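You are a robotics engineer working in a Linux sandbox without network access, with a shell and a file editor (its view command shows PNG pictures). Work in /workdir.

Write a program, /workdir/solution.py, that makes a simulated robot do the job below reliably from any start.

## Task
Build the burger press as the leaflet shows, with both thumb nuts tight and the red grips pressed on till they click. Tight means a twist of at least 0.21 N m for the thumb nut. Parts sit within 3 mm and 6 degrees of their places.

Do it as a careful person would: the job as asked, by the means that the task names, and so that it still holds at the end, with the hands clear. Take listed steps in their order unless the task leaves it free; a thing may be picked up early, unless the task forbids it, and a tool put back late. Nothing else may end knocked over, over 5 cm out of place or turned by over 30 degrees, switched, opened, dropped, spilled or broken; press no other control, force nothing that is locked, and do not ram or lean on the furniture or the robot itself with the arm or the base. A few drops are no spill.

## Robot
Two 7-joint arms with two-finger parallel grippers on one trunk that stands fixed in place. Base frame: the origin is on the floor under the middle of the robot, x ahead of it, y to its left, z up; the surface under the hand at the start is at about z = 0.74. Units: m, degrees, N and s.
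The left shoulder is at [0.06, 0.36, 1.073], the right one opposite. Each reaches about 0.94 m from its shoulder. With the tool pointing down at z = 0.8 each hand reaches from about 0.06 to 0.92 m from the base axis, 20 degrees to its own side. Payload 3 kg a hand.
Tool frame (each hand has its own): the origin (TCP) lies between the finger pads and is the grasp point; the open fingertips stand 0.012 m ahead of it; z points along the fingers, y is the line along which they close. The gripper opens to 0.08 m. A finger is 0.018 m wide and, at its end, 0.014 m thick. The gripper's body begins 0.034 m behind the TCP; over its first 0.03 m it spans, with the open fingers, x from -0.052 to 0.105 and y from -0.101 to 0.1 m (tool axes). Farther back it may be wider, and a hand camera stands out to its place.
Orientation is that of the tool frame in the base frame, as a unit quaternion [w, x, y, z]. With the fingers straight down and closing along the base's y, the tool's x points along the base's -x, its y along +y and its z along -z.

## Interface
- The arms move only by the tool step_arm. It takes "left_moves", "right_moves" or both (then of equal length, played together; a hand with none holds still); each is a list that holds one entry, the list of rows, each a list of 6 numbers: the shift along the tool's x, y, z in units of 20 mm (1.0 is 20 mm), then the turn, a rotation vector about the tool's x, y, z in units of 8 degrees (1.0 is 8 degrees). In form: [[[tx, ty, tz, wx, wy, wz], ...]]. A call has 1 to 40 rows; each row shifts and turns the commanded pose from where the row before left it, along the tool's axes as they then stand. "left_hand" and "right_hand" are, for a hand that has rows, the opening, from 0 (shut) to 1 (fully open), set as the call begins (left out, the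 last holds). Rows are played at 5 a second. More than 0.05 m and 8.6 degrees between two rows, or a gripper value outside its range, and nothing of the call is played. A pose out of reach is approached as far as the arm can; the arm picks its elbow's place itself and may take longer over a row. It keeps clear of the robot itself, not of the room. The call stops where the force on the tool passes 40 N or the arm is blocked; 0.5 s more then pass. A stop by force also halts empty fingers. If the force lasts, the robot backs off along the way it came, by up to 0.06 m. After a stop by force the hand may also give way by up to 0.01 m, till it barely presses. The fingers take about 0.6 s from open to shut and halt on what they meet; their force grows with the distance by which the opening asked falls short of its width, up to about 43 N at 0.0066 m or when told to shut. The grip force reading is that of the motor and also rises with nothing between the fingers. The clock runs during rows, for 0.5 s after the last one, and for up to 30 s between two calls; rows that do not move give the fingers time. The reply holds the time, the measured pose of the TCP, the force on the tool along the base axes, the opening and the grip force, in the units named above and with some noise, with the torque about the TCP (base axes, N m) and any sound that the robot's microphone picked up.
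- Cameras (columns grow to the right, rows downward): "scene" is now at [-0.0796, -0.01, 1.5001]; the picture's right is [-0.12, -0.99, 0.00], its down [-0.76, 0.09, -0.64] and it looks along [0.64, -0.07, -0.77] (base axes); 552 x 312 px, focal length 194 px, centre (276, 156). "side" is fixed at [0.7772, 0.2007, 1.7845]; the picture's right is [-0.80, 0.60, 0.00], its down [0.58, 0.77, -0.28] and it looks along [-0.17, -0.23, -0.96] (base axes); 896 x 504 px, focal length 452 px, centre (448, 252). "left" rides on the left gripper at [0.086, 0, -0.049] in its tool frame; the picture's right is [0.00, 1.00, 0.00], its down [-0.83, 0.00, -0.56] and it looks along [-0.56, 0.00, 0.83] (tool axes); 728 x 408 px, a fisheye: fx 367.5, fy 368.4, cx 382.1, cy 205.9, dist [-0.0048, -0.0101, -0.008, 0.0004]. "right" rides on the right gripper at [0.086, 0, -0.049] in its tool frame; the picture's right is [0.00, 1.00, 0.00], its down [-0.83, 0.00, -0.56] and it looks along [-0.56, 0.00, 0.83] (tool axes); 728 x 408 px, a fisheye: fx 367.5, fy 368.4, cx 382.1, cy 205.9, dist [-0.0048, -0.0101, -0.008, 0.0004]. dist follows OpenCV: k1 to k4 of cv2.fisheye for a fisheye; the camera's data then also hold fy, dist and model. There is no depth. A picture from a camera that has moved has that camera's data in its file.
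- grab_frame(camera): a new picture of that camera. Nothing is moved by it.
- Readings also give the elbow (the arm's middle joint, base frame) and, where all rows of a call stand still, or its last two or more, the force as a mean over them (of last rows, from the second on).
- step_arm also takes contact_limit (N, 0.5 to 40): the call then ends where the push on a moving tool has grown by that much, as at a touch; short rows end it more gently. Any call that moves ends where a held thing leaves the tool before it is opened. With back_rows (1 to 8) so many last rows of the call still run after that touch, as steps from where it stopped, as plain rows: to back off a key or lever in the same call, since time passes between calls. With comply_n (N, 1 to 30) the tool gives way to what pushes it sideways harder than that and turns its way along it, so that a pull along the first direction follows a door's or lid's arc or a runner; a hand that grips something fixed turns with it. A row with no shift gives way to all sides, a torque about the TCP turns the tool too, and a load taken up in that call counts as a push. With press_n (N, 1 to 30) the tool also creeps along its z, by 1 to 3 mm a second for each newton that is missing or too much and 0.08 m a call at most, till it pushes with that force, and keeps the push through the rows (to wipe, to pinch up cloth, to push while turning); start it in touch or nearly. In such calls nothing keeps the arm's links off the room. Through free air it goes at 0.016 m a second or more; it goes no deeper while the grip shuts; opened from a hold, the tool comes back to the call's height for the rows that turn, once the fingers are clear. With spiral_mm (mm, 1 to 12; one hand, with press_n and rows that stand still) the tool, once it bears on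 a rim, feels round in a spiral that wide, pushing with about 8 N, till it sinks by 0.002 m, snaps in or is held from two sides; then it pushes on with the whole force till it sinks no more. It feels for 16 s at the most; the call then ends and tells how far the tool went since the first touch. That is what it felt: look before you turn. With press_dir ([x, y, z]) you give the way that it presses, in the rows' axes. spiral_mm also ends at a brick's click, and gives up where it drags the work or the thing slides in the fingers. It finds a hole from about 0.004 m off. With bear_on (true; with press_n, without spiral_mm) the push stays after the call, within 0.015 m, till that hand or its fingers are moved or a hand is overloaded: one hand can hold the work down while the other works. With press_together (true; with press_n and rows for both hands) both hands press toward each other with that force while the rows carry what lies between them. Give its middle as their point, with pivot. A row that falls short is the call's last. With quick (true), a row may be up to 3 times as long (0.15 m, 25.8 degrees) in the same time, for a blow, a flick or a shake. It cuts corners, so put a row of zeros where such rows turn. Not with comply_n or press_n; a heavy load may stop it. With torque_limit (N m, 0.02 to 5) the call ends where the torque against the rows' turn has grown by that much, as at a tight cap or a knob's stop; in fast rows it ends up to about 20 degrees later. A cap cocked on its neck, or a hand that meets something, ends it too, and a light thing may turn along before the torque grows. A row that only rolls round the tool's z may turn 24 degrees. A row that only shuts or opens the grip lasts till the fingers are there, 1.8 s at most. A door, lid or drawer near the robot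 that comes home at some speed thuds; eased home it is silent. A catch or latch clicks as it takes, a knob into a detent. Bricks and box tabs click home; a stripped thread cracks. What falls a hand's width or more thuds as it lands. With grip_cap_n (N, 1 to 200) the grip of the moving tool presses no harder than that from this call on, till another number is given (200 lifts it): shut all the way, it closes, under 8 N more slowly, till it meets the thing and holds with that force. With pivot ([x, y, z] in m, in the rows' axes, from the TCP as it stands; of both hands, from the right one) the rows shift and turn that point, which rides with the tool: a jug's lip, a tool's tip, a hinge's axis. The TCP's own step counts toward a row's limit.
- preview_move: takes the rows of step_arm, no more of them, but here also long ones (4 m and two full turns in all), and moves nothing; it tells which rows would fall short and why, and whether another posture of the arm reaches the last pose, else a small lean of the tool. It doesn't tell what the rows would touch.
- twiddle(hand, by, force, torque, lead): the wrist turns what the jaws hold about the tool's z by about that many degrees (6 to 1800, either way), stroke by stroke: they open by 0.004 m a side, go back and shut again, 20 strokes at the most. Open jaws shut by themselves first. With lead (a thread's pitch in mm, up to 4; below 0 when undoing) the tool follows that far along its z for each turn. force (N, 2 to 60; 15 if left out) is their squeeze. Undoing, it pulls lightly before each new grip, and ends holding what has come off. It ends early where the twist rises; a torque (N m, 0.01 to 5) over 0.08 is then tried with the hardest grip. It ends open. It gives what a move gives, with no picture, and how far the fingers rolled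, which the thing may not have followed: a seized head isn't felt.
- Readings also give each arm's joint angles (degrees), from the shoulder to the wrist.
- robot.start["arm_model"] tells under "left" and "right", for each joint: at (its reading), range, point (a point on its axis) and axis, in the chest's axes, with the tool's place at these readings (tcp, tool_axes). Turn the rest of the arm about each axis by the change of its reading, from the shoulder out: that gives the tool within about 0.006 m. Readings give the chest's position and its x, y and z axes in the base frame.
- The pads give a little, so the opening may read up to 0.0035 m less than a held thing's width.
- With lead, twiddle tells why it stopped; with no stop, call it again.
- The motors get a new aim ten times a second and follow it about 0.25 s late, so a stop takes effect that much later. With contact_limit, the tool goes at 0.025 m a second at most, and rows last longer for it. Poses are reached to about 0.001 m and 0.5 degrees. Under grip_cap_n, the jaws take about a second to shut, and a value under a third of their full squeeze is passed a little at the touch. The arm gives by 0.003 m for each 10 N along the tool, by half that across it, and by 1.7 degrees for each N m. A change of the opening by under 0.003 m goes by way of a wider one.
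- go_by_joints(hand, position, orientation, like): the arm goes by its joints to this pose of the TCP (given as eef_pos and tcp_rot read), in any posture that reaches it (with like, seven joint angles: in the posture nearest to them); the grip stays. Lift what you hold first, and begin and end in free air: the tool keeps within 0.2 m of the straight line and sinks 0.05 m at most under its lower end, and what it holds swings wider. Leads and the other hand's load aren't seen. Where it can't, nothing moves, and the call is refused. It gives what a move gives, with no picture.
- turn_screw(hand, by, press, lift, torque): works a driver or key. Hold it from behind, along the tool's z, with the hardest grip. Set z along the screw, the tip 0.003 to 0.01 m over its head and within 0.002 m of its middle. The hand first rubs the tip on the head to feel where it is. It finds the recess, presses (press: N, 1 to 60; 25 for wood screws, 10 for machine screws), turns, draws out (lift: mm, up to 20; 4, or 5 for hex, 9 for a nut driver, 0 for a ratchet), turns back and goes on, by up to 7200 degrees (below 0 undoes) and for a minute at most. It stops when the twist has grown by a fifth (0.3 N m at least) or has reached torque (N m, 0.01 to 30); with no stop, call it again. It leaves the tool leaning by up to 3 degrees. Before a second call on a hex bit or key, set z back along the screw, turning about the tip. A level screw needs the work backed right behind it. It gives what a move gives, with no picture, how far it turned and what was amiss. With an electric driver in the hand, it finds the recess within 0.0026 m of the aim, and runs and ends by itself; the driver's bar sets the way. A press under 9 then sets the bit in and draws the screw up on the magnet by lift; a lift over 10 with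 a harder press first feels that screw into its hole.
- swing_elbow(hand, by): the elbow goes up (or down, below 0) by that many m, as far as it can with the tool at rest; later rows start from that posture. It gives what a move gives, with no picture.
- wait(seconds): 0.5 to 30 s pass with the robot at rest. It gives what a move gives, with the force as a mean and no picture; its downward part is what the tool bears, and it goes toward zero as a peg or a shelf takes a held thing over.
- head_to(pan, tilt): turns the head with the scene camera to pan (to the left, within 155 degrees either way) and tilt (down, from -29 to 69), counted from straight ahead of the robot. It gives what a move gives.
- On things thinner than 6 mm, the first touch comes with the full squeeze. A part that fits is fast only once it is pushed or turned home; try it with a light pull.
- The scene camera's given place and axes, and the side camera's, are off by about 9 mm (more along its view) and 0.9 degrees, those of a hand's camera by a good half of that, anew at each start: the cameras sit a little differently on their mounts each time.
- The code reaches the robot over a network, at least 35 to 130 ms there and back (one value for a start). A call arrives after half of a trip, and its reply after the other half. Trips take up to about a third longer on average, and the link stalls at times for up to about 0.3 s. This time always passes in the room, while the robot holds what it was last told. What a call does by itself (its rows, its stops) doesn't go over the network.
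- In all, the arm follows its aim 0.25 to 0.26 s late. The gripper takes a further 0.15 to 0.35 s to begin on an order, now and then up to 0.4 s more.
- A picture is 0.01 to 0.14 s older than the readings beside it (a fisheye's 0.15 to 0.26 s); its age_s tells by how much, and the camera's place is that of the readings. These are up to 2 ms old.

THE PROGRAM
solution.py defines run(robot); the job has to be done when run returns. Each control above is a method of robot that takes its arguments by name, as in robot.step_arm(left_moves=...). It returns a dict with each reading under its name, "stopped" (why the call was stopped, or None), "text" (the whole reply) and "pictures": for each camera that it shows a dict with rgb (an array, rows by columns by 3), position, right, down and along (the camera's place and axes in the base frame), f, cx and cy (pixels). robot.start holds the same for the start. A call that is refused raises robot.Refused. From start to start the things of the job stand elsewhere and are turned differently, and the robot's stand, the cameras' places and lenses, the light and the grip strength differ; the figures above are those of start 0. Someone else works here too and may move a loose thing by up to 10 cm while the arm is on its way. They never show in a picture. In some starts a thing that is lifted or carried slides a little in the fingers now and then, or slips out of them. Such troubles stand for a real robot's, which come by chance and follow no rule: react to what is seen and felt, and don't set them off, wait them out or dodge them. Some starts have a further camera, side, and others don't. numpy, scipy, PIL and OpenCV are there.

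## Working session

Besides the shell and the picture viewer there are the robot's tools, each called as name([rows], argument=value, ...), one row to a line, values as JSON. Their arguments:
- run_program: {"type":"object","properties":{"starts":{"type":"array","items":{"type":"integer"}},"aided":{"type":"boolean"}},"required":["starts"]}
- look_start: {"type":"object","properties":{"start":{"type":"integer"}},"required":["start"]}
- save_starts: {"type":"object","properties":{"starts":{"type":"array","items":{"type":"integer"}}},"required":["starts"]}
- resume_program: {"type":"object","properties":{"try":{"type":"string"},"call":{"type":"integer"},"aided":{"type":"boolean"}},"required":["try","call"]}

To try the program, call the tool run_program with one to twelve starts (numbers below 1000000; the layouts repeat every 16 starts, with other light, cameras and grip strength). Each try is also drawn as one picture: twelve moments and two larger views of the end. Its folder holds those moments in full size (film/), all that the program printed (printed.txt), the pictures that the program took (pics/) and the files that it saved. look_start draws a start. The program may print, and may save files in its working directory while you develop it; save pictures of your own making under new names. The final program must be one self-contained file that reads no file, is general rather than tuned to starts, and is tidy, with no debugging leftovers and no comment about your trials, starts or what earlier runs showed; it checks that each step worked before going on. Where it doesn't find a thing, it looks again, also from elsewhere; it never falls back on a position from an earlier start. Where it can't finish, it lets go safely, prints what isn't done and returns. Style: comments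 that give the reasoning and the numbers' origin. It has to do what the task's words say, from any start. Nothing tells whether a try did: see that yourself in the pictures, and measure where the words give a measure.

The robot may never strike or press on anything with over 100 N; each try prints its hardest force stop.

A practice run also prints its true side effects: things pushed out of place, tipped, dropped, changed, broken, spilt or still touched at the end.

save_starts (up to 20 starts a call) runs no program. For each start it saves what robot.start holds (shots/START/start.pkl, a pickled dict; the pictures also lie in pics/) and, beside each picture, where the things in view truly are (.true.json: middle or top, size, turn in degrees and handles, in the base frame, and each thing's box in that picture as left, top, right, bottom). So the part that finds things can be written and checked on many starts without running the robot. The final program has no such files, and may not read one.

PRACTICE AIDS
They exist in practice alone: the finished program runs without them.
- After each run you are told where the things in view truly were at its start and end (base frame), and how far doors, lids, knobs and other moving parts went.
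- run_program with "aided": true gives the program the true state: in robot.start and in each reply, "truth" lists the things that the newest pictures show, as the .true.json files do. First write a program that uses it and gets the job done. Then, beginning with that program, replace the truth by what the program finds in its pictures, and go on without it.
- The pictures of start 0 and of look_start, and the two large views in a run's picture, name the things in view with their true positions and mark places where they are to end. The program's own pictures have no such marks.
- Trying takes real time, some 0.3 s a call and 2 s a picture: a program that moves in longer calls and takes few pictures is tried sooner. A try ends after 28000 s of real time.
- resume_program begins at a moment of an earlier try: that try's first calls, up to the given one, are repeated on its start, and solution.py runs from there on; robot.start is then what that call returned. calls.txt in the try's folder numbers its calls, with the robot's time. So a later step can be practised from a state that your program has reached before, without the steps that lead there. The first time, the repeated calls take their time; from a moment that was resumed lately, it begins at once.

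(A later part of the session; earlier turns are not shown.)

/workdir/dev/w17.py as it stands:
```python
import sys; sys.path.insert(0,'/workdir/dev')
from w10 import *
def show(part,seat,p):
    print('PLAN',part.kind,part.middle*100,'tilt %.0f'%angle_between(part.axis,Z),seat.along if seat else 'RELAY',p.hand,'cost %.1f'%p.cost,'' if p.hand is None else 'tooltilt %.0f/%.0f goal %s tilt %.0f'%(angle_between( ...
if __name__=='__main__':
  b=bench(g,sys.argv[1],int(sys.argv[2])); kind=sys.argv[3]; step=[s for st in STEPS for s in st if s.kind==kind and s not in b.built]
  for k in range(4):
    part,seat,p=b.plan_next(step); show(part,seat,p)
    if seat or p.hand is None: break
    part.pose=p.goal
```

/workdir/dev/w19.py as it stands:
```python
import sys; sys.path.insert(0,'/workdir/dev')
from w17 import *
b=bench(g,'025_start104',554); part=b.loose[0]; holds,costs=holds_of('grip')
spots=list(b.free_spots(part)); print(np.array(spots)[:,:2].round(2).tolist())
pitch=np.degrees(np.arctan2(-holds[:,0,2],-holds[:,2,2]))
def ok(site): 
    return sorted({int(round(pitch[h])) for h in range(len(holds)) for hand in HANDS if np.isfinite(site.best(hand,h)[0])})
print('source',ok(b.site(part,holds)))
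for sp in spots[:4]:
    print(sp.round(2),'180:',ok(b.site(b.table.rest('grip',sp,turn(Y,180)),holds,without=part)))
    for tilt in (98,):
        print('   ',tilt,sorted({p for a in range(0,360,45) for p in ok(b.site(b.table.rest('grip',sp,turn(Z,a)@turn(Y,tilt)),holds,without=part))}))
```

```bash
cd /workdir && cat src/g_bench.py; cat dev/w10.py dev/w6.py
```

```text
# ---------------------------------------------------------------- the state of the work

# A part's place: how far along the base, and three heights of its foot above the base's foot:
# where it may first catch on its way down, where it is let go, and where it comes to rest.
Seat = collections.namedtuple("Seat", "kind along mouth let_go rest")
STEPS = [[Seat(kind, along / 1000, *heights) for along in places] for kind, places, *heights in (
    ("disc", PEGS, 0.0233, 0.019, 0.019),
    ("ring", PEGS, 0.0293, 0.019, 0.019),
    ("plunger", PEGS, 0.059, 0.0293, 0.0293),
    ("tube", POSTS, 0.131, 0.035, 0.019),       # any lower, the post would meet the palm
    ("bar", (0,), 0.131, 0.089, 0.089),
    ("nut", POSTS, 0.131, 0.109, 0.101),        # its thread takes 8 mm above the bar
    ("grip", PEGS, 0.1223, 0.111, 0.111))]
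PERCH = {"nut": 0.008, "grip": 0.008}   # how far above its rest a part may sit until it is made fast
GOES_ONTO = {"ring": "disc", "plunger": "ring", "grip": "plunger"}
# The tilts at which a part may be laid down.  The hand can't turn an upside-down nut or grip all
# the way onto its side.  Let go near that tilt, a little above the ground, it topples there.
LAID = FALLEN | {"nut": (40, 90, 104, 180), "grip": (73, 81, 89, 180)}
SEEN = 0.33                     # a thing that is where it is expected scores more than this
AWKWARD, HOPELESS = 7, 100      # costs of plans; an easy one costs 2 to 4
STEEPEST = 50                   # fitted at a steeper pitch, a part would be out of the camera's sight


class Bench:
    """What is known of the table, the press so far and the loose parts; plans the next move."""

    def __init__(self):
        self.table, self.base, self.loose = None, None, []
        self.built, self.fast = {}, set()       # the part in each filled seat; the seats that are made fast
        self.doubted = []                       # what seemed to be a part until it was looked at closely
        self.handled = set()                    # the kinds of part that have been picked up, and so may have fallen

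    @property
    def press(self):
        return [self.base, *self.built.values()] if self.base else []

    @property
    def things(self):
        return self.press + self.loose

    @property
    def clear_height(self):
        tops = [to_world(thing.pose, thing.shape.corners)[:, 2].max() for thing in self.things]
        return max([MAT_Z + SHAPES["base"].height, *tops]) + 0.018

    def missing(self):
        counts = collections.Counter(thing.kind for thing in self.things)
        return {kind: count - counts[kind] for kind, count in KIT.items() if counts[kind] < count}

    def left_to_do(self, seats):
        return [seat for seat in seats if seat not in (self.fast if seat.kind in PERCH else self.built)]

    def next_step(self):
        """The seats of the leaflet's first step that isn't done; None if the press is built."""
        return next(filter(self.left_to_do, STEPS), None)

    def follow_press(self, views, hiding=(), guesses=()):
        """Fits the press to the views; tells whether it is about where it was, or at one of the guesses.

        A single view tells little of its height and tilt, so these then stay as they are.
        """
        unsure = [part for seat, part in self.built.items() if seat.kind in PERCH and seat not in self.fast]
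        rigid = [thing for thing in self.press if thing not in unsure]

        def attempt(guess, reaches=(0.006, 0.004, 0.002, 0.001, 0.0005)):
            group = copies(rigid, guess)
            close, others = best_views(group[0].middle, views), [*unsure, *hiding, *neighbours(group[0], self.loose)]
            fit(group, close, others, reaches, FREE if len(views) > 1 else SLIDING)
            if len(views) > 1:
                settle(group, close, others, self.table)
            return agreement(group, close, others), group[0].pose

        # Its long edges fit just as well when it is shifted along them, so that is always tried too.
        fits = [attempt(self.base.pose, (0.002, 0.001, 0.0005))]
        fits += [attempt(self.base.pose @ pose_of(shift * X)) for shift in (0, 0.01, -0.01)]
        if max(score for score, _ in fits) < CREDIBLE:
            fits += map(attempt, [*(self.base.pose @ pose_of(shift * Y) for shift in (0.01, -0.01)), *guesses])
        score, pose = max(fits, key=lambda entry: entry[0])
        if score > SEEN:
            for thing, copy in zip(self.press, copies(self.press, pose)):
                thing.pose = copy.pose
        return score > SEEN

    def seated(self, seat, views):
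        """The part that the views show sitting properly in a seat; None if they show none."""
        place, perch = self.seat_pose(seat, seat.rest), PERCH.get(seat.kind, 0)
        part = Thing(seat.kind, self.seat_pose(seat, seat.rest + 0.6 * perch))
        close = best_views(part.middle, views)
        others = [other for other in neighbours(part, self.things) if other is not self.built.get(seat)]
        fit([part], close, others, (0.003, 0.002, 0.001, 0.0005), (0.005, 0.005, 0.005, 5, 5, 5))
        x, y, z = to_local(place, part.pose[:3, 3])
        # The seat itself centres a part.  One that has missed it is tilted, or at least 4 mm too high.
        if (agreement([part], close, others) > SEEN and np.hypot(x, y) < 0.004 and -0.003 < z < perch + 0.003
                and angle_between(part.axis, place[:3, 2]) < 5):
            return Thing(seat.kind, self.seat_pose(seat, seat.rest + np.clip(z, 0, perch)))
        return None

    def doubt(self, part):
        self.loose.remove(part)
        self.doubted.append(part)

    def look_for(self, kind, count, views, last_try):
        """Up to count more parts of a kind; doubted ones and faint likenesses only if there are no others."""
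        found = find(kind, count, views, self.table, self.things, self.doubted)
        if len(found) < count and kind in self.handled:
            found += find_stray(kind, views, self.base, self.things + found)
        if len(found) < count and self.doubted:
            found += find(kind, count - len(found), views, self.table, self.things + found)
        if len(found) < count and last_try:
            found += find(kind, count - len(found), views, self.table, self.things + found, self.doubted, FAINT)
        return found

    def take_stock(self, views, last_try=False):
        """Keeps what the views still show where it was, and looks for the rest."""
        if self.base is None:
            self.base = next(iter(find("base", 1, views, self.table, [])), None)
            if self.base is None:
                return
        elif not self.follow_press(views):
            guesses = [max(base.pose @ SPINS[::18], key=lambda pose: pose[:3, 0] @ self.base.pose[:3, 0])
                       for base, in long_guesses("base", views, self.table, True)]
            self.follow_press(views, guesses=guesses)
        # A part that has slipped may have fallen right into its seat.
        for seat in self.next_step() or ():
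            if seat not in self.built and (part := self.seated(seat, views)):
                self.built[seat] = part
        self.loose = [thing for thing in self.loose if still_there(thing, views, self.things, self.table)]
        for long in (True, False):
            for kind, count in self.missing().items():
                if long == (kind == "bar"):
                    self.loose += self.look_for(kind, count, views, last_try)
            self.table.map_clutter(views, self.things)
        # A disc, a ring or a part not yet made fast may have been knocked out of its seat.  If it
        # no longer shows there it is only hidden, unless it turns up elsewhere.
        for seat in list(self.built):
            covered = any(GOES_ONTO.get(top.kind) == seat.kind and top.along == seat.along for top in self.built)
            exposed = seat.kind in ("disc", "ring", *PERCH) and not covered and seat not in self.fast
            if exposed and not self.seated(seat, views):
                for part in find(seat.kind, 1, views, self.table, self.things, self.doubted):
                    del self.built[seat]
                    self.loose.append(part)

    def seat_pose(self, seat, height):
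        return self.base.pose @ pose_of((seat.along, 0, height))

    def site(self, thing, holds, plays=PLAYS, rise=0.05, without=None):
        others = [other for other in self.things if other not in (thing, without)]
        approaches = [Approach(width_of(thing.kind) + 2 * play, np.zeros(3)) for play in plays]
        # Closing across the bar, the hand's long side points at whatever stands behind it.
        if thing.kind == "bar" and plays is PLAYS:
            taken, way = footprints(others), unit(thing.pose[:3, 1] * [1, 1, 0]) * -np.sign(thing.pose[0, 1])
            for drag in (0.01, 0.016, 0.021):
                if not (footprints([Thing("bar", moved(thing.pose, way * (drag + 0.002)))]) & taken).any():
                    approaches.append(Approach(width_of("bar") + 2 * (PLAYS[-1] + drag), way * drag))
        room = Room(self.table, others + [thing], thing.middle)
        return Site(alike_poses(thing.kind, thing.pose), holds, approaches, room, rise)

    def seat_site(self, seat, holds, without=None):
        thing = Thing(seat.kind, self.seat_pose(seat, seat.let_go))
        return self.site(thing, holds, PLAYS[-1:], 0.15 - seat.let_go, without)

    def plan_fitting(self, seats):
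        """The part to take next, its seat, and the plan for it; that costs infinity if there is none."""
        kind = seats[0].kind
        holds, costs = holds_of(kind)
        parts = [thing for thing in self.loose if thing.kind == kind]
        # One that has fallen on the press would be in the way of the others.
        stray = next((part for part in parts if over(self.base, to_world(part.pose, part.shape.corners)).any()), None)
        sources = [self.site(part, holds) for part in ([stray] if stray else parts)]
        goals = [self.seat_site(seat, holds, stray) for seat in seats]
        plans = [[plan_carry(source, goal, costs + steepness(holds)) for goal in goals] for source in sources]
        table = np.array([[min(plan.cost, HOPELESS) for plan in row] for row in plans])
        part, seat = min(zip(*linear_sum_assignment(table)), key=lambda pair: table[pair])
        return stray or parts[part], seats[seat], plans[part][seat]

    def free_spots(self, without, count=8):
        """Roomy places on bare, level ground, near the press and well within reach."""
        ground = grid_at(0)
        taken = (self.table.depth > 0) | footprints([thing for thing in self.things if thing is not without])
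        room = ndimage.distance_transform_edt(~taken) * CELL
        level = abs(self.table.off_mat(ground)) > without.shape.height / 2 + without.shape.radius
        far = np.linalg.norm(GRID - (self.base.middle[:2] * [0.5, 0.5] + [0.28, 0]), axis=-1)
        merit = np.where(level & (room > 0.06) & (self.table.off_mat(ground) < 0.1) & (GRID[..., 0] > 0.42),
                         2 * np.minimum(room, 0.13) - far, -np.inf)
        for _ in range(count):
            cell = np.unravel_index(np.argmax(merit), merit.shape)
            if np.isfinite(merit[cell]):
                yield ground[cell]
                merit[np.linalg.norm(GRID - GRID[cell], axis=-1) < 0.08] = -np.inf

    def resting_places(self, part):
        """Where a part could be set down: upright at first, then in each way that it can lie."""
        spots = list(self.free_spots(part))
        for tilt in (0, *LAID[part.kind]):
            places = [self.table.rest(part.kind, spot, turn(Z, angle) @ turn(Y, tilt))
                      for spot in spots[:4 if tilt else None] for angle in range(0, 360 if tilt else 1, 45)]
            above = 0.011 if part.kind == "grip" and 73 < tilt < 90 else 0      # gives the hand room to lean
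            yield [Thing(part.kind, moved(place.pose, above * Z)) for place in places]

    def plan_relay(self, part, seat, worth):
        """A plan to set a part down where fitting it costs less than worth; that cost is included.

        If no place allows the fitting yet, a step toward it will do.
        """
        holds, costs = holds_of(part.kind)
        source, goal = self.site(part, holds), self.seat_site(seat, holds, part)
        best = NO_PLAN
        for rank, places in enumerate(self.resting_places(part)):
            for place in places:
                between = self.site(place, holds, without=part)
                plan = plan_carry(source, between, costs)
                if plan.cost < best.cost:
                    later = min(plan_carry(between, goal, costs + steepness(holds)).cost, HOPELESS + 20 * rank)
                    if later < worth:
                        best = cheaper(best, plan._replace(cost=plan.cost + later))
            if best.cost < HOPELESS:
                break
        return best

    def plan_slide(self, bar, seat, worth):
        """A plan to slide the bar to where fitting it costs less than worth; that cost is included."""
        (holds, costs), (slides, slide_costs) = holds_of("bar"), pinches()
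        source, goal = self.site(bar, slides), self.seat_site(seat, holds, bar)
        others = [thing for thing in self.things if thing is not bar]
        blocked = ndimage.binary_dilation(footprints(others) | (self.table.depth > 0), round_kernel(0.009))
        best = NO_PLAN
        for length, angle in itertools.product((0.03, 0.06, 0.1), range(90, 271, 45)):
            way = [Thing("bar", moved(bar.pose, heading(angle) * length * k / 3)) for k in (1, 2, 3)]
            ends = to_world(way[-1].pose, np.array([(0.1, 0, 0), (-0.1, 0, 0)]))
            if (footprints(way) & blocked).any() or (self.table.level(ends) != self.table.level(bar.middle)).any():
                continue
            plan = plan_carry(source, self.site(way[-1], slides, PLAYS[-1:], without=bar), slide_costs)
            later = plan_carry(self.site(way[-1], holds, without=bar), goal, costs + steepness(holds)).cost
            if later < worth:
                best = cheaper(best, plan._replace(cost=plan.cost + later + 10 * length))
        return best

    def plan_next(self, seats):
        """The part to take next, its seat (None if it is only to be put elsewhere), and the plan."""
        part, seat, direct = self.plan_fitting(seats)
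        if direct.cost > AWKWARD:
            plan = (self.plan_slide if part.kind == "bar" else self.plan_relay)(part, seat, direct.cost - 2)
            if plan.cost < 1.5 * direct.cost:
                return part, None, plan
        return part, seat, direct

    def best_pose(self, hand, part, hold, places):
        """The best pose at one of these places for a part that is held like this; None if there is none."""
        sites = [self.site(place, hold[None], PLAYS[-1:], without=part) for place in places]
        return min([site.best(hand, 0) for site in sites], key=lambda best: best[0], default=(0, None))[1]


def cheaper(a, b):
    return a if a.cost <= b.cost else b


def steepness(holds):
    return np.where(-holds[:, 2, 2] > np.cos(np.radians(STEEPEST)), 0, np.inf)


import sys; sys.path.insert(0,'/workdir/dev')
from w9 import *
def cases(kind='grip'):
    for run in sorted(glob.glob('/workdir/runs/02[134]_*')):
        run=run.split('/')[-1]; seen=[]
        for n in sorted(set(surveys(run))):
            if not os.path.exists(f'/workdir/runs/{run}/v{n+1:03d}.pkl'): continue
            T={}
            for k in range(n-13,n+1):
                for x in pickle.load(open(f'/workdir/runs/{run}/v{k:03d}.pkl','rb'))[2] or []:
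                    if KIND.get(x['name'])==kind and x['centre'][2]<.8: T[tuple(np.round(x['centre'],2))]=x
            new=[x for key,x in T.items() if key not in seen and (x['tilt']>5 or (n==14 and key==min(T)))]; seen+=list(T)
            if new: yield run,n,new
def load_case(run,n):
    V=views(run,n); st=view(g,run,n+1)[1]; vs=[v for v,_,_ in V]
    for v in vs: v.set_mount(st['arms'][v.hand][0]); classify(v,st['arms'][v.hand][1])
    return vs,bench(g,run,9999,st)
def scores(t,close):
    s=[]
    for v in close:
        c=visible_contour([t],v,())
        if len(c)>5:
            _,o,st,sc=find_edges(v,c[:,:3],c[:,3:6],.0005); s.append(st*np.exp(-.5*(o/np.maximum(.0006,1/sc))**2))
    s=np.concatenate(s+[np.zeros(1)]); return s.mean(),(s-.3).sum(),credibility(t,close,())
if __name__=='__main__':
  part=int(sys.argv[1])
  for i,(run,n,new) in enumerate(cases()):
    if i%2!=part: continue
    vs,b=load_case(run,n)
    for x in new:
        c=np.array(x['centre']); close=best_views(c,vs); R=[]
        for tilt,k in ((0,1),(45,6),(90,8),(135,6),(180,1)):
            for a in np.arange(k)*360/k:
                r=turn(heading(a),tilt); t=Thing('grip',pose_of(c+[.001,-.001,0]-r[:,2]*.016,r)); fit([t],close,(),(.003,.002,.001,.0005))
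                R.append((abs(angle_between(t.axis,Z)-x['tilt'])<8 and np.linalg.norm(t.middle-c)<.0025,*scores(t,close)))
        R=np.array(R); ok=R[:,0]>0
        best=lambda m:'%.2f %4.0f %.2f'%tuple(R[m,1:].max(0)) if m.any() else '-'
        print(run[-2:],n,'tilt',x['tilt'],'true',best(ok),'| false',best(~ok),ok.sum(),flush=True)
import sys; sys.path.insert(0,'/workdir/dev')
from w5 import *
# chains of relays for fallen parts in free space
b,V,T=scene(75); built=dict(b.built); keep=[t for t in b.loose if t.kind!='nut']
for kind,tilt in [(a.split(':')[0],float(a.split(':')[1])) for a in sys.argv[1:]]:
    step=[st for st in STEPS if st[0].kind==kind][0]
    b.built={s:t for s,t in built.items() if [x[0].kind for x in STEPS].index(s.kind)<STEPS.index(step)}
    b.loose=[t for t in keep if t.kind!=kind]+[b.table.rest(kind,np.array([.62,.12,0]),turn(Z,50)@turn(Y,tilt))]
    print(kind,tilt)
    for k in range(4):
        t0=time.time(); part,seat,p=b.plan_next(step[:1]); show(part,seat,p); print(f'       {time.time()-t0:.0f}s')
        if seat or p.hand is None: break
        part.pose=p.goal
```

```bash
cd /workdir && cat src/i_job.py
```

```text
# ---------------------------------------------------------------- the job

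# Where the two cameras survey from: their place, the way they face (from straight ahead) and how
# far they look up from straight down.  Together they show each spot from above and from all sides.
SURVEY = (((0.38, 0.26, 1.10, 0, 28), (0.38, -0.20, 1.10, 0, 28)),
          ((0.42, 0.00, 1.08, 0, 22), (0.42, -0.52, 1.08, 0, 22)),
          ((0.62, 0.20, 1.09, -10, 12), (0.62, -0.30, 1.09, 10, 12)),
          ((0.60, 0.36, 1.06, -75, 30), (0.60, -0.56, 1.06, 75, 30)),
          ((0.76, 0.22, 1.10, -140, 8), (0.78, -0.48, 1.10, 140, 8)),
          ((0.66, 0.30, 1.04, -150, 40), (0.78, -0.17, 1.10, 150, 8)),
          ((0.60, -0.02, 1.06, -100, 10), (0.58, -0.50, 1.04, 120, 35)))
SURVEY_SHIFTS = ((0, 0, 0), (-0.04, 0.05, -0.02), (0.03, -0.04, 0.01), (-0.08, -0.02, 0.03))
PARKED = {"left": pose_of((0.42, 0.50, 1.08), DOWN), "right": pose_of((0.42, -0.52, 1.08), DOWN)}
NUT_TORQUE = 0.25               # a fifth over the 0.21 N m that count as tight
NUT_PITCH = 1.25                # mm, that of an M8 thread
SPIRALS = {"tube": 2, "bar": 4}  # searches for a hole, one for each edge that can catch; more only drag the base
PATIENCE = 12                   # so many moves in a row may bring the press no further


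class Job:
    def __init__(self, robot):
        reading = dict(robot.start)
        self.arms = {hand: Arm(robot, hand, reading) for hand in HANDS}
        self.bench, self.surveys = Bench(), 0

    # ------------------------------------------------------------ looking

    def move_both(self, goals):
        arms = list(self.arms.values())
        count = max(len(arc(arm.hand, arm.pose, goals[arm.hand])) for arm in arms)
        rows = {arm.hand + "_moves": rows_of(arm.pose, arc(arm.hand, arm.pose, goals[arm.hand], count)) + [[0] * 6] * 3
                for arm in arms}
        for first in range(0, count + 3, 40):
            if arms[0].call("step_arm", **{name: [way[first:first + 40]] for name, way in rows.items()},
                            left_hand=1, right_hand=1):
                return

    def take_views(self):
        """Pictures of the whole table, from other places than the last time."""
        shift, views = SURVEY_SHIFTS[self.surveys % len(SURVEY_SHIFTS)], []
        self.surveys += 1
        for cameras in SURVEY:
            goals = {}
            for hand, (*place, facing, up) in zip(HANDS, cameras):
                rotation = turn(Z, facing) @ turn(Y, 34.2 - up) @ DOWN
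                goals[hand] = pose_of(np.add(place, shift) - rotation @ CAMERA_ON_TOOL[:3, 3], rotation)
            self.move_both(goals)
            views += [arm.look(settled=True) for arm in self.arms.values()]
        self.move_both(PARKED)
        return views

    def set_mounts(self, mounts, views):
        for hand, arm in self.arms.items():
            arm.mount = mounts[hand]
        for view in views:
            view.set_mount(mounts[view.hand])

    def first_survey(self):
        """Calibrates the cameras, maps the table and finds the kit."""
        views = self.take_views()
        mounts, spots = calibrate(views)
        self.set_mounts(mounts, views)
        for arm in self.arms.values():
            arm.wood = wood_tone([view for view in views if view.hand == arm.hand])
        for view in views:
            classify(view, self.arms[view.hand].wood)
        self.bench.table = Table(views, spots)
        self.bench.take_stock(views)
        refine_mounts(self.bench.things, views, mounts)
        self.set_mounts(mounts, views)
        self.bench.take_stock(views)
        self.search(views)

    def search(self, views=()):
        """Surveys the table, and while parts are missing, once or twice more."""
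        for last_try in (False, False, True):
            if views and not self.bench.missing():
                break
            views = [*views, *self.take_views()]
            self.bench.take_stock(views, last_try)
        if self.bench.base is None:
            raise Trouble("the base is nowhere to be seen")

    def check_loose(self, part, views):
        """Corrects a loose part's pose from close by, and makes sure that it is still there."""
        others, before = neighbours(part, self.bench.things), part.middle
        slack = SLIDING if part.axis[2] > 0.9999 else (0.01, 0.01, 0.0003, 2, 2, 2)
        fit([part], views, others, (0.007, 0.005, 0.003, 0.002, 0.001, 0.0005), slack)
        # A neighbour may hide it.  Otherwise it scores 0.33 or more, and an empty spot 0.2 at the most.
        hidden = len(visible_contour([part], views[-1], others)) < 25
        gone = not hidden and credibility(part, views[-1:], others) < 0.27
        if gone or np.linalg.norm(part.middle - before) > 0.008:
            self.bench.doubt(part)
            raise Trouble(f"the {part.kind} isn't where it was")

    def check_press(self, views, hiding=()):
        if not self.bench.follow_press(views, hiding):
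            raise Trouble("the base isn't where it was")

    def look_around(self, arm, seat):
        """Looks from where the hand has let go, and from either side; gives the part seen in the seat.

        The base slides easily and may rock on the mat's edge, so it is measured anew after each touch.
        """
        bench = self.bench
        views, above = [arm.look()], arm.lifted(arm.pose, bench.clear_height)
        for side in (1, -1):
            arm.travel(aside(arm.hand, above, side), bench.clear_height)
            views.append(arm.look())
        self.check_press(views, [] if seat in bench.built else [Thing(seat.kind, bench.seat_pose(seat, seat.rest))])
        return bench.seated(seat, views)

    def check_hold(self, arm, view):
        """Measures how the part sits in the fingers; tells whether it has slid in them."""
        part, tool, others = arm.load, view.tool, ()
        expected = tool @ np.linalg.inv(arm.hold)
        steady = Thing(part.kind, expected)
        fit([steady], [view], others, (0.002, 0.001, 0.0005), (0.003, 0.001, 1e-5, 0.01, 0.01, 1), tool[:3, :3])
        # The pads leave it free to slide along them and to swing about the line between them.
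        guesses = [Thing(part.kind, moved(turned(expected, turn(tool[:3, 1], swung), tool[:3, 3]), slid * tool[:3, 2]))
                   for swung, slid in ((0, 0), (0, 0.006), (-12, 0), (12, 0), (-25, 0), (25, 0))]
        for guess in guesses:
            fit([guess], [view], others, slack=(0.01, 0.001, 0.005, 0.3, 10, 1), axes=tool[:3, :3])
        best = max(guesses, key=lambda guess: agreement([guess], [view]))
        slid = agreement([steady], [view]) < 0.8 * agreement([best], [view]) and agreement([best], [view]) > SEEN
        part.pose = (best if slid else steady).pose
        arm.hold = np.linalg.inv(part.pose) @ tool
        return slid

    # ------------------------------------------------------------ handling

    def free_arm(self, hand):
        """The arm that is to work, with the other one out of its way."""
        for arm in self.arms.values():
            if arm.hand != hand and distance(arm.pose, PARKED[arm.hand]) > 0.02:
                arm.travel(PARKED[arm.hand], self.bench.clear_height)
        return self.arms[hand]

    def reach(self, arm, goal):
        """Glides to a goal where nothing should be in the way, and remembers it if something is."""
        touched = arm.glide(goal)
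        if not touched and distance(arm.pose, goal) > 0.004:        # after a long way, the arm is up to 6 mm off
            touched = arm.glide(goal)
        if distance(arm.pose, goal) > (0.002 if touched else 0.005):
            self.bench.table.bumps.append(goal)
            raise Trouble(f"the {arm.hand} hand didn't get all the way down")

    def pick(self, arm, part, plan):
        """Takes hold of a loose part, looking at it from above and again between the fingers."""
        (opening, drag), views = plan.approach, []
        part.pose = plan.start
        hold = np.linalg.inv(part.pose) @ moved(part.pose @ plan.hold, drag)
        arm.travel(backed(part.pose @ hold, 0.05), self.bench.clear_height, opening)
        for away in (0.05, 0):
            self.reach(arm, backed(part.pose @ hold, away))
            views.append(arm.look())
            try:
                self.check_loose(part, views)
            except Trouble:
                self.bench.table.bumps.append(part.pose @ hold)     # the next look is to be from elsewhere
                raise
        if distance(arm.pose, part.pose @ hold) > 0.001:
            self.reach(arm, part.pose @ hold)
        before = arm.pose
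        arm.set_fingers(0)
        if not -0.0045 < arm.opening - width_of(part.kind) < 0.003:     # the pads give by up to 3.5 mm
            self.bench.table.bumps.append(before)
            arm.set_fingers(opening)
            raise Trouble(f"the fingers missed the {part.kind}")
        # In closing, the pads have centred the part between them and set it square to them.
        held = np.linalg.inv(before) @ part.pose
        side = held[:3, 1 if part.kind == "bar" else 2]
        held = turned(held, swing(side, side * (Y if part.kind == "bar" else X + Z)), np.zeros(3))
        held = moved(held, -Y * held[1, 3])
        arm.load, arm.hold, arm.held_at = part, np.linalg.inv(held), arm.opening
        arm.source = Thing(part.kind, part.pose)
        self.bench.loose.remove(part)
        self.bench.handled.add(part.kind)

    def release(self, arm):
        """Lets go of a part that has been set down loose."""
        part = arm.load
        arm.let_go()
        self.bench.loose.append(part)
        return part

    def set_down(self, arm, goal):
        """Puts the held part down at a free place."""
        arm.travel(moved(goal @ arm.hold, 0.03 * Z), self.bench.clear_height)
        self.check_hold(arm, arm.look())
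        self.reach(arm, moved(goal @ arm.hold, 0.006 * Z))
        arm.glide(moved(goal @ arm.hold, -0.003 * Z), limit=3, stride=0.002)
        part = self.release(arm)
        part.pose = goal
        if goal[2, 2] < 0.9:
            self.bench.loose.remove(part)
            raise Trouble(f"the {part.kind} may have rolled since it was laid down")
        self.check_loose(part, [arm.look()])

    def slide(self, arm, plan):
        """Draws the bar over the ground; its friction comes to about 3 N."""
        arm.glide(moved(arm.pose, plan.goal[:3, 3] - plan.start[:3, 3] - plan.approach.drag + 0.001 * Z), limit=12)
        part = self.release(arm)
        part.pose = self.bench.table.rest("bar", part.middle, swing(part.axis, Z) @ part.pose[:3, :3]).pose
        self.check_loose(part, [arm.look()])

    def aim(self, arm, seat, spin):
        """Looks at the held part and at its seat; gives the part's pose for letting it go there."""
        bench, part, views = self.bench, arm.load, []
        above = bench.seat_pose(seat, seat.mouth + 0.02) @ spin @ arm.hold
        if seat.kind == "bar":
            # From straight above, the bar would hide the press; and its turn has to be right to half a degree.
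            arm.travel(aside(arm.hand, above @ pose_of(0.07 * X), -1), bench.clear_height)
            views.append(arm.look())
            views[0].hide(to_world(part.pose, part.shape.corners), margin=9)
            above = aside(arm.hand, above, 1)
        arm.travel(above, bench.clear_height)
        view = arm.look()
        slid = self.check_hold(arm, view)
        self.check_press([*views, view], [part])
        goal = bench.seat_pose(seat, seat.let_go) @ spin
        # What the part goes onto has some play in its own seat.
        for other, thing in bench.built.items():
            if other.along == seat.along and other.kind == GOES_ONTO.get(seat.kind):
                play = (0.001, 0.001, 1e-5, 0.01, 0.01, 1)
                fit([thing], [view], bench.press + [part], (0.0015, 0.001, 0.0005), play, goal[:3, :3])
                goal = moved(goal, goal[:3, :3] @ (to_local(goal, thing.pose[:3, 3]) * [1, 1, 0]))
        if slid:
            goal = bench.best_pose(arm.hand, part, arm.hold, [Thing(part.kind, goal)])
            if goal is None:
                raise Trouble(f"the {part.kind} has slid too far in the fingers")
        if slid or seat.kind == "bar":
            arm.travel(moved(goal @ arm.hold, goal[:3, 2] * (seat.mouth - seat.let_go + 0.02)), bench.clear_height)
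        return goal

    def line_up(self, arm, seat, goal):
        """Brings the held part down to the mouth of its seat; tells whether it got there."""
        depth = seat.mouth - seat.let_go
        # Each short step takes out what is left of the arm's own error.
        for above in (0.012, 0.007, 0.003):
            if arm.glide(moved(goal @ arm.hold, goal[:3, 2] * (depth + above))):
                break
        if to_local(goal, arm.load.pose[:3, 3])[2] > depth + 0.007:
            self.bench.table.bumps.append(goal @ arm.hold)
            return False
        return seat.kind != "bar" or self.find_posts(arm, moved(goal, goal[:3, 2] * depth))

    @staticmethod
    def find_posts(arm, on_tips):
        """Feels for the posts' tips with the bar's end holes; tells whether both have entered.

        With one end on a tip, the bar swings in the pads at a mere 2 N, or 0.27 N m, and would soon
        jam askew.  So it is pressed on by only 2.5 mm, and then shifted till it bears nothing.
        """
        free, up = arm.bearing(), on_tips[:3, 2]
        arm.follow(line(arm.pose, moved(on_tips @ arm.hold, -0.0025 * up), 0.002))
        caught, start, tries = None, None, 0
        for _ in range(30):
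            force, torque = arm.bearing() - free
            if force < 3.5 and abs(torque) < 0.1:
                return True
            ends = "both" if force > 3.5 else np.sign(torque)
            if ends != caught:
                caught, start, tries = ends, arm.pose, 0
            tries += 1
            if tries > (12 if ends == "both" else 6):
                break
            if ends == "both":      # a spiral out to 4 mm
                arm.follow([moved(start, on_tips[:3, :3] @ heading(80 * tries) * (0.001 + 0.00025 * tries))])
            else:                   # to and fro about the post that has entered, 1.5 mm wider each time
                post = to_world(arm.load.pose, X * ends * POSTS[1] / 1000)
                arm.follow([turned(start, turn(up, 0.35 * ((tries + 1) // 2) * (-1) ** tries), post)])
        return False

    @staticmethod
    def lower(arm, seat, goal):
        """Lets the held part down into its seat by touch; tells whether it may be let go."""
        up, spirals = goal[:3, 2], SPIRALS.get(seat.kind, 1)
        # From halfway down, a part that binds in the fingers drops home once it is free.  Only the
        # bar would hang, on the small step where a post's thread ends.
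        enough = 0.003 if seat.kind == "bar" else (seat.mouth - seat.let_go) / 2

        def height():
            return to_local(goal, arm.load.pose[:3, 3])[2]

        for limit in (TOUCH,) * (2 * spirals + 1) + (10, 15):
            before = height()
            arm.glide(moved(arm.pose, -up * (before + (0 if seat.kind == "tube" else 0.003))), limit, 0.003)
            stuck = height() > before - 0.001
            if "heard: snap" in arm.reading["text"] or height() < min(enough, 1 if stuck else 0.003):
                return True
            if height() > enough and (stuck or seat.kind == "disc"):
                if not spirals:
                    return False
                spirals -= 1
                arm.step([[0] * 6] * 2, press_n=10, spiral_mm=4, press_dir=(-up @ arm.pose[:3, :3]).tolist())
                if "heard: snap" in arm.reading["text"] or (seat.kind == "disc" and "it sank" in arm.reading["text"]):
                    return True
        return height() < enough

    def insert(self, arm, seat, goal):
        """Brings the held part into its seat, with a second try if need be."""
        ends = to_local(goal, to_world(arm.load.pose, np.outer(POSTS, X) / 1000))
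        threaded = np.linalg.norm(ends[:, :2] - np.outer(POSTS, X[:2]) / 1000, axis=1).max() < 0.003
        if seat.kind == "bar" and threaded and ends[:, 2].max() < 0.038 and self.lower(arm, seat, goal):
            return      # it hung on both its posts already
        for _ in range(2):
            self.draw_out(arm, seat)
            goal = self.aim(arm, seat, pose_of(rotation=self.bench.base.pose[:3, :3].T @ goal[:3, :3]))
            if self.line_up(arm, seat, goal) and self.lower(arm, seat, goal):
                return
        self.draw_out(arm, seat)
        raise Trouble(f"the {seat.kind} won't go into its place")

    def draw_out(self, arm, seat):
        """Lifts the held part gently out of a seat that it has entered; one that jams is left there."""
        mouth = self.bench.seat_pose(seat, seat.mouth + 0.02)
        x, y, z = to_local(mouth, arm.load.pose[:3, 3])
        if np.hypot(x, y) < 0.025 and z < 0 and arm.glide(moved(arm.pose, -z * mouth[:3, 2]), limit=9):
            arm.let_go()
            raise Trouble(f"the {seat.kind} jams")

    def mount(self, arm, seat, goal):
        """Puts the held part in its seat, and checks that it stays there."""
        bench = self.bench
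        self.insert(arm, seat, goal)
        if seat.kind == "grip" and "heard: snap" in arm.reading["text"]:
            bench.built[seat] = Thing(seat.kind, bench.seat_pose(seat, seat.rest))
            bench.fast.add(seat)
        arm.let_go()
        part = self.look_around(arm, seat)
        if seat not in bench.fast:
            if part is None:
                raise Trouble(f"the {seat.kind} hasn't stayed in its place")
            bench.built[seat] = part

    def fasten(self, seat):
        """Takes hold of a nut or a grip that sits on its post or stem, and makes it fast."""
        bench, part = self.bench, self.bench.built[seat]
        hold = pose_of(Z * {"nut": 0.016, "grip": 0.025}[seat.kind], DOWN)
        site = bench.site(part, hold[None], PLAYS[1:2])
        (_, pose, approach), hand = min([(site.best(hand, 0), hand) for hand in HANDS], key=lambda entry: entry[0][0])
        if pose is None:
            raise Trouble(f"a {seat.kind} is out of reach")
        arm, part.pose = self.free_arm(hand), pose
        arm.travel(backed(part.pose @ hold, 0.04), bench.clear_height, approach.opening)
        self.check_press([arm.look()])
        for away in (0.012, 0.005, 0):
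            self.reach(arm, backed(part.pose @ hold, away))
        arm.set_fingers(0)
        if abs(arm.opening - width_of(seat.kind)) > 0.004:
            arm.let_go()
            raise Trouble(f"the fingers missed the {seat.kind}")
        firm = self.tighten(arm) if seat.kind == "nut" else self.push_on(arm)
        part.pose = bench.seat_pose(seat, seat.rest)
        arm.let_go()
        # One that jams above its rest isn't fast, whatever it feels like.
        if (seen := self.look_around(arm, seat)) is not None:
            bench.built[seat] = seen
        if not firm or seen is None or distance(seen.pose, bench.seat_pose(seat, seat.rest)) > 0.003:
            raise Trouble(f"a {seat.kind} isn't fast yet")
        bench.fast.add(seat)

    @staticmethod
    def tighten(arm):
        """Runs a nut down its thread, about six turns, and pulls it tight; tells whether it is."""
        arm.glide(backed(arm.pose, -0.003), stride=0.002)       # onto the start of its thread
        for _ in range(6):
            # Asked for more torque, the quick strokes would slip over the nut and shake the base about.
            arm.call("twiddle", hand=arm.hand, by=1080, force=15, torque=0.1, lead=NUT_PITCH)
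            if "nothing" in arm.reading["text"]:
                return False
            if "rose to the torque" in arm.reading["text"] and Job.pull_tight(arm):
                return True
        return False

    @staticmethod
    def pull_tight(arm):
        """Turns a nut slowly with the hardest grip, till the twist is ample or the pads slip."""
        arm.set_fingers(width_of("nut") + 2 * PLAYS[-1])
        past_middle = posture(arm.hand, arm.pose)[4] * (1 if arm.hand == "right" else -1)
        arm.roll(-max(past_middle - 20, 0), pace=16)        # leaves the last joint room for the stroke
        arm.set_fingers(0)
        twists = []
        while len(twists) < 10 and sum(twists[-3:]) < 3 * 1.4 * NUT_TORQUE:
            twists.append(arm.roll(11, pace=4))
        # Single readings scatter by 0.07 N m, and fall while the pads ride over the nut's lobes.
        return np.mean(sorted(twists)[-3:]) > NUT_TORQUE

    @staticmethod
    def push_on(arm):
        """Presses a grip on till it clicks, or bears 15 N, which is thrice what its catch needs."""
        return arm.glide(backed(arm.pose, -0.015), limit=15, stride=0.003)

    # ------------------------------------------------------------ the course of the work

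    def advance(self, seats):
        """Does the next thing toward finishing one of the leaflet's steps."""
        kind, empty = seats[0].kind, [seat for seat in seats if seat not in self.bench.built]
        if not empty:
            return self.fasten(self.bench.left_to_do(seats)[0])
        if not any(thing.kind == kind for thing in self.bench.loose):
            raise Trouble(f"no {kind} is to be seen")
        part, seat, plan = self.bench.plan_next(empty)
        if plan.hand is None:
            self.bench.doubt(part)
            raise Trouble(f"the {kind} can't be got at")
        arm = self.free_arm(plan.hand)
        self.pick(arm, part, plan)
        if seat:
            return self.mount(arm, seat, plan.goal)
        return self.slide(arm, plan) if kind == "bar" else self.set_down(arm, plan.goal)

    def put_away(self, arm):
        """Sets a held part down at a free place; failing that, where the hand is."""
        bench, part = self.bench, arm.load
        with contextlib.suppress(Trouble):
            back = [arm.source] if rests(arm.source, bench.table) else []
            places = itertools.chain([back], bench.resting_places(part))
            goals = (bench.best_pose(arm.hand, part, arm.hold, group) for group in places)
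            goal = next((goal for goal in goals if goal is not None), None)
            if goal is None:
                spot = next(bench.free_spots(part), arm.source.middle)
                goal = bench.table.rest(part.kind, spot, part.pose[:3, :3]).pose
            self.set_down(arm, goal)
        if arm.load:
            with contextlib.suppress(Trouble):
                arm.glide(moved(arm.pose, -0.25 * Z))
            arm.let_go()

    def empty_hands(self):
        """Sets down whatever is held, and brings both hands clear of the work."""
        for arm in self.arms.values():
            if arm.load:
                self.put_away(arm)
        for arm in self.arms.values():
            with contextlib.suppress(Trouble):
                arm.travel(PARKED[arm.hand], self.bench.clear_height)

    def work(self):
        """Goes through the leaflet's steps for as long as that brings the press further."""
        furthest, idle = 0, 0
        while self.bench.next_step() and idle < PATIENCE:
            try:
                self.advance(self.bench.next_step())
            except Trouble as trouble:
                print(f"Looking the table over again: {trouble}.")
                self.empty_hands()
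                self.search()
            progress = len(self.bench.built) + len(self.bench.fast)
            furthest, idle = max(furthest, progress), 0 if progress > furthest else idle + 1


def run(robot):
    job = Job(robot)
    try:
        job.first_survey()
        job.work()
    except Exception as error:      # whatever has gone wrong, the hands are to end empty and clear
        print(f"Giving up: {error}.")
    job.empty_hands()
    undone = [f"{len(left)} x {left[0].kind}" for left in map(job.bench.left_to_do, STEPS) if left]
    print("Not done: " + ", ".join(undone) if undone else "The press is built.")
```

```bash
cd /workdir && export OMP_NUM_THREADS=1 OPENBLAS_NUM_THREADS=1; (time python3 dev/w17.py 025_start104 554 grip) 2>&1 | tail -12 & (time python3 dev/w19.py) 2>&1 | tail -16; wait; grep -n '"grip"' src/c_shape.py src/d_table.py src/e_find.py src/a_head.py; cat dev/data.py | head -60
```

```text
[[0.57, 0.01], [0.47, -0.02], [0.65, 0.01], [0.42, -0.09], [0.42, -0.17], [0.71, -0.05], [0.54, 0.08], [0.42, -0.25]]
source [-160, -152]
[0.6 0.  0. ] 180: [-176, -168, -160, -152, -144, -136, -128, 152, 160, 168, 176]
    98 [-128, -120, -112, -104, -96, -88, -80, -72, -64, -56, -48, -40, 64, 72, 80, 88, 96, 104, 112, 120, 128, 136, 144, 152]
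[ 0.5 -0.   0. ] 180: [-176, -168, -160, -152, -144, -136, -128, 160, 168, 176]
    98 [-120, -112, -104, -96, -88, -80, -72, -64, -56, -48, 72, 80, 88, 96, 104, 112, 120, 128, 136, 144, 152]
[0.7 0.  0. ] 180: [-176, -168, -160, -152, -144, -136, -128, 160, 168, 176]
    98 [-120, -112, -104, -96, -88, -80, -72, -64, -56, -48, 72, 80, 88, 96, 104, 112, 120, 128, 136, 144, 152]
[ 0.4 -0.1  0. ] 180: [-176, -168, -160, -152, -144, -136, -128, 160, 168, 176]
    98 [-120, -112, -104, -96, -88, -80, -72, -64, -56, -48, 72, 80, 88, 96, 104, 112, 120, 128, 136, 144, 152]

real	0m57.011s
user	0m55.498s
sys	0m0.471s
PLAN grip [ 84.4 -49.5  75.9] tilt 140 RELAY right cost 186.1 tooltilt 21/20 goal [42.  -8.8 77.2] tilt 180
PLAN grip [42.  -8.8 75.6] tilt 180 RELAY right cost 181.3 tooltilt 4/4 goal [42.  -8.8 77.2] tilt 180
PLAN grip [42.  -8.8 75.6] tilt 180 RELAY right cost 181.3 tooltilt 4/4 goal [42.  -8.8 77.2] tilt 180
PLAN grip [42.  -8.8 75.6] tilt 180 RELAY right cost 181.3 tooltilt 4/4 goal [42.  -8.8 77.2] tilt 180

real	2m25.439s
user	2m21.015s
sys	0m3.344s
src/c_shape.py:124:    "grip": Shape([(0, [(12.5, 0), (12.8, 13), (15.2, 13), (17.7, 16.4), (18.1, 20.5), (17.7, 24.4),
src/e_find.py:3:KIT = {"base": 1, "bar": 1, "disc": 3, "grip": 3, "plunger": 3, "tube": 2, "nut": 2, "ring": 3}
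src/e_find.py:5:COLOUR = {"base": [PALE, DIM], "bar": [DARK], "disc": [GREEN], "grip": [RED], "plunger": [PALE, DIM],
src/e_find.py:8:FALLEN = {"bar": (), "disc": (90,), "grip": (73, 139, 180), "plunger": (104,), "tube": (90,),
src/e_find.py:53:            trial = Thing("grip", pose_of(feet[darkness.argmax()], swing(Z, axes[darkness.argmax()])))
src/e_find.py:61:    if thing.kind == "grip":
src/e_find.py:67:    if thing.kind == "grip" and thing.axis[2] < -0.4:
src/e_find.py:108:         "grip": [(0.767, None, 0, 0.016)],
src/e_find.py:197:    if tilt < ({"base": 0.6, "bar": 0.6, "grip": 20, "tube": 20}.get(thing.kind, 6) if astride else 20):
import pickle,glob,json,os,sys,time
import numpy as np
def load(*names):
    g={}
    src=''.join(open(f).read() for f in sorted(glob.glob('/workdir/src/*.py')) if not names or os.path.basename(f)[0] in names[0])
    open('/tmp/_lib.py','w').write(src); exec(compile(src,'/tmp/_lib.py','exec'),g); return g
def folder(s): return glob.glob(f'/workdir/runs/0[01][09]_start{s}')[0]
def survey(g,s,cal=True):
    import numpy as np
    f=folder(s); V=[]
    m=pickle.load(open(f+'/mount2.pkl','rb')) if cal and os.path.exists(f+'/mount.pkl') else {h:np.zeros(6) for h in('left','right')}
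    for i in range(7):
        for h in('left','right'):
            p=pickle.load(open(f'{f}/s{i}_{h}.pkl','rb')); V.append(g['View'](p,p['reading'],h,m[h]))
    return V,json.load(open(f+'/truth.json'))
KIND={'press base':'base','mould disc':'disc','mould ring':'ring','plunger':'plunger','bridge bar':'bar','spacer tube':'tube','palm grip':'grip'}
def from_truth(g,t):
    k=KIND[t['name']]; import numpy as np
    R=g['turn']([0,0,1],t['yaw']); return g['Thing'](k,g['pose_of'](np.array(t['centre'])-R[:,2]*g['SHAPES'][k].height/2,R))
def overlay(g,view,things,zoom=3,box=None,others=None,size=None):
    import cv2,numpy as np
    if box is None:
        u=view.project(np.vstack([g['to_world'](t.pose,t.shape.corners) for t in things])); c=(u.min(0)+u.max(0))/2; r=(u.max(0)-u.min(0)).max()/2*1.25+3; box=(c[0]-r,c[1]-r,2*r,2*r)
    if size: zoom=size/box[2]
    W,H=int(round(box[2]*zoom)),int(round(box[3]*zoom))
    im=cv2.warpAffine(view.rgb,np.array([[zoom,0,-box[0]*zoom],[0,zoom,-box[1]*zoom]],float),(W,H),flags=cv2.INTER_CUBIC)
    for t in things:
        c=g['visible_contour']([t],view,others or things)
        for p in (view.project(c[:,:3])-box[:2])*zoom: cv2.circle(im,(int(p[0]*16),int(p[1]*16)),14,(255,0,255) if t.kind!='grip' else (0,255,0),-1,cv2.LINE_AA,4)
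    return im[::-1,::-1]
def sheet(ims,cols,out='/workdir/view/a.png'):
    import numpy as np; from PIL import Image
    w=max(i.shape[1] for i in ims); h=max(i.shape[0] for i in ims); W=Image.new('RGB',(w*cols,h*((len(ims)+cols-1)//cols)))
    for k,i in enumerate(ims): W.paste(Image.fromarray(np.ascontiguousarray(i)),((k%cols)*w,(k//cols)*h))
    W.save(out)
def old(g,f,h):
    import numpy as np
    M={'left':[.99,1.46,-1.28,-.39,.11,-.28],'right':[2.26,-2.94,1.81,.34,-.05,.58]}[h]; m=np.r_[np.array(M[:3])/1e3,np.radians(M[3:])]
    p=pickle.load(open('/workdir/runs/'+f+'.pkl','rb')); R=np.c_[p['right'],p['down'],p['along']]@g['CAMERA_ON_TOOL'][:3,:3].T
    return lambda w: g['View'](p,{h+'_eef_pos':p['position']-R@[.086,0,-.049],h+'_grip_width':w},h,m)
def view(g,run,n):
    """(view, state, truth) of a logged look"""
    import cv2
    d,st,tr=pickle.load(open(glob.glob(f'/workdir/runs/{run}')[0]+f'/v{n:03d}.pkl','rb'))
    v=g['View'].__new__(g['View']); d=dict(d); v.rgb=cv2.imdecode(d.pop('png'),1); v.__dict__.update(d)
    import numpy as np
    m=st['arms'][v.hand][0] if st else np.zeros(6); v.set_mount(m)
    if st and st['arms'][v.hand][1] is not None: g['classify'](v,st['arms'][v.hand][1])
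    return v,st,tr
def bench(g,run,call=None,st=None):
    fs=sorted(glob.glob(f'/workdir/runs/{run}/state*.pkl')); f=fs[-1] if call is None else [x for x in fs if int(x[-8:-4])<=call][-1]
    s0,tb=pickle.load(open(f,'rb')); st=st or s0; t=g['Table'].__new__(g['Table']); t.__dict__=tb; t.bumps=getattr(t,"bumps",[]); t.edge=getattr(t,'edge',.3); t.depth=t.depth if len(t.depth)==len(g['GRID']) else np.pad(t.depth,((len(g['GRID'])-len(t.depth),0),(0,0)),'edge'); b=g['Bench'](); b.table=t; T=g['Thing']
    seats={(x.kind,x.along):x for step in g['STEPS'] for x in step}
    b.base=T('base',st['base']); b.built={seats[k[:2]]:T(k[0],p) for k,p in st['built'].items()}; b.loose=[T(*x) for x in st['loose']]
    return b
def ready(g,s):
    V,T=survey(g,s,False); m,spots=pickle.load(open(folder(s)+'/cal.pkl','rb'))
    for v in V: v.set_mount(m[v.hand])
    for h in g['HANDS']:
        w=g['wood_tone']([v for v in V if v.hand==h])
```

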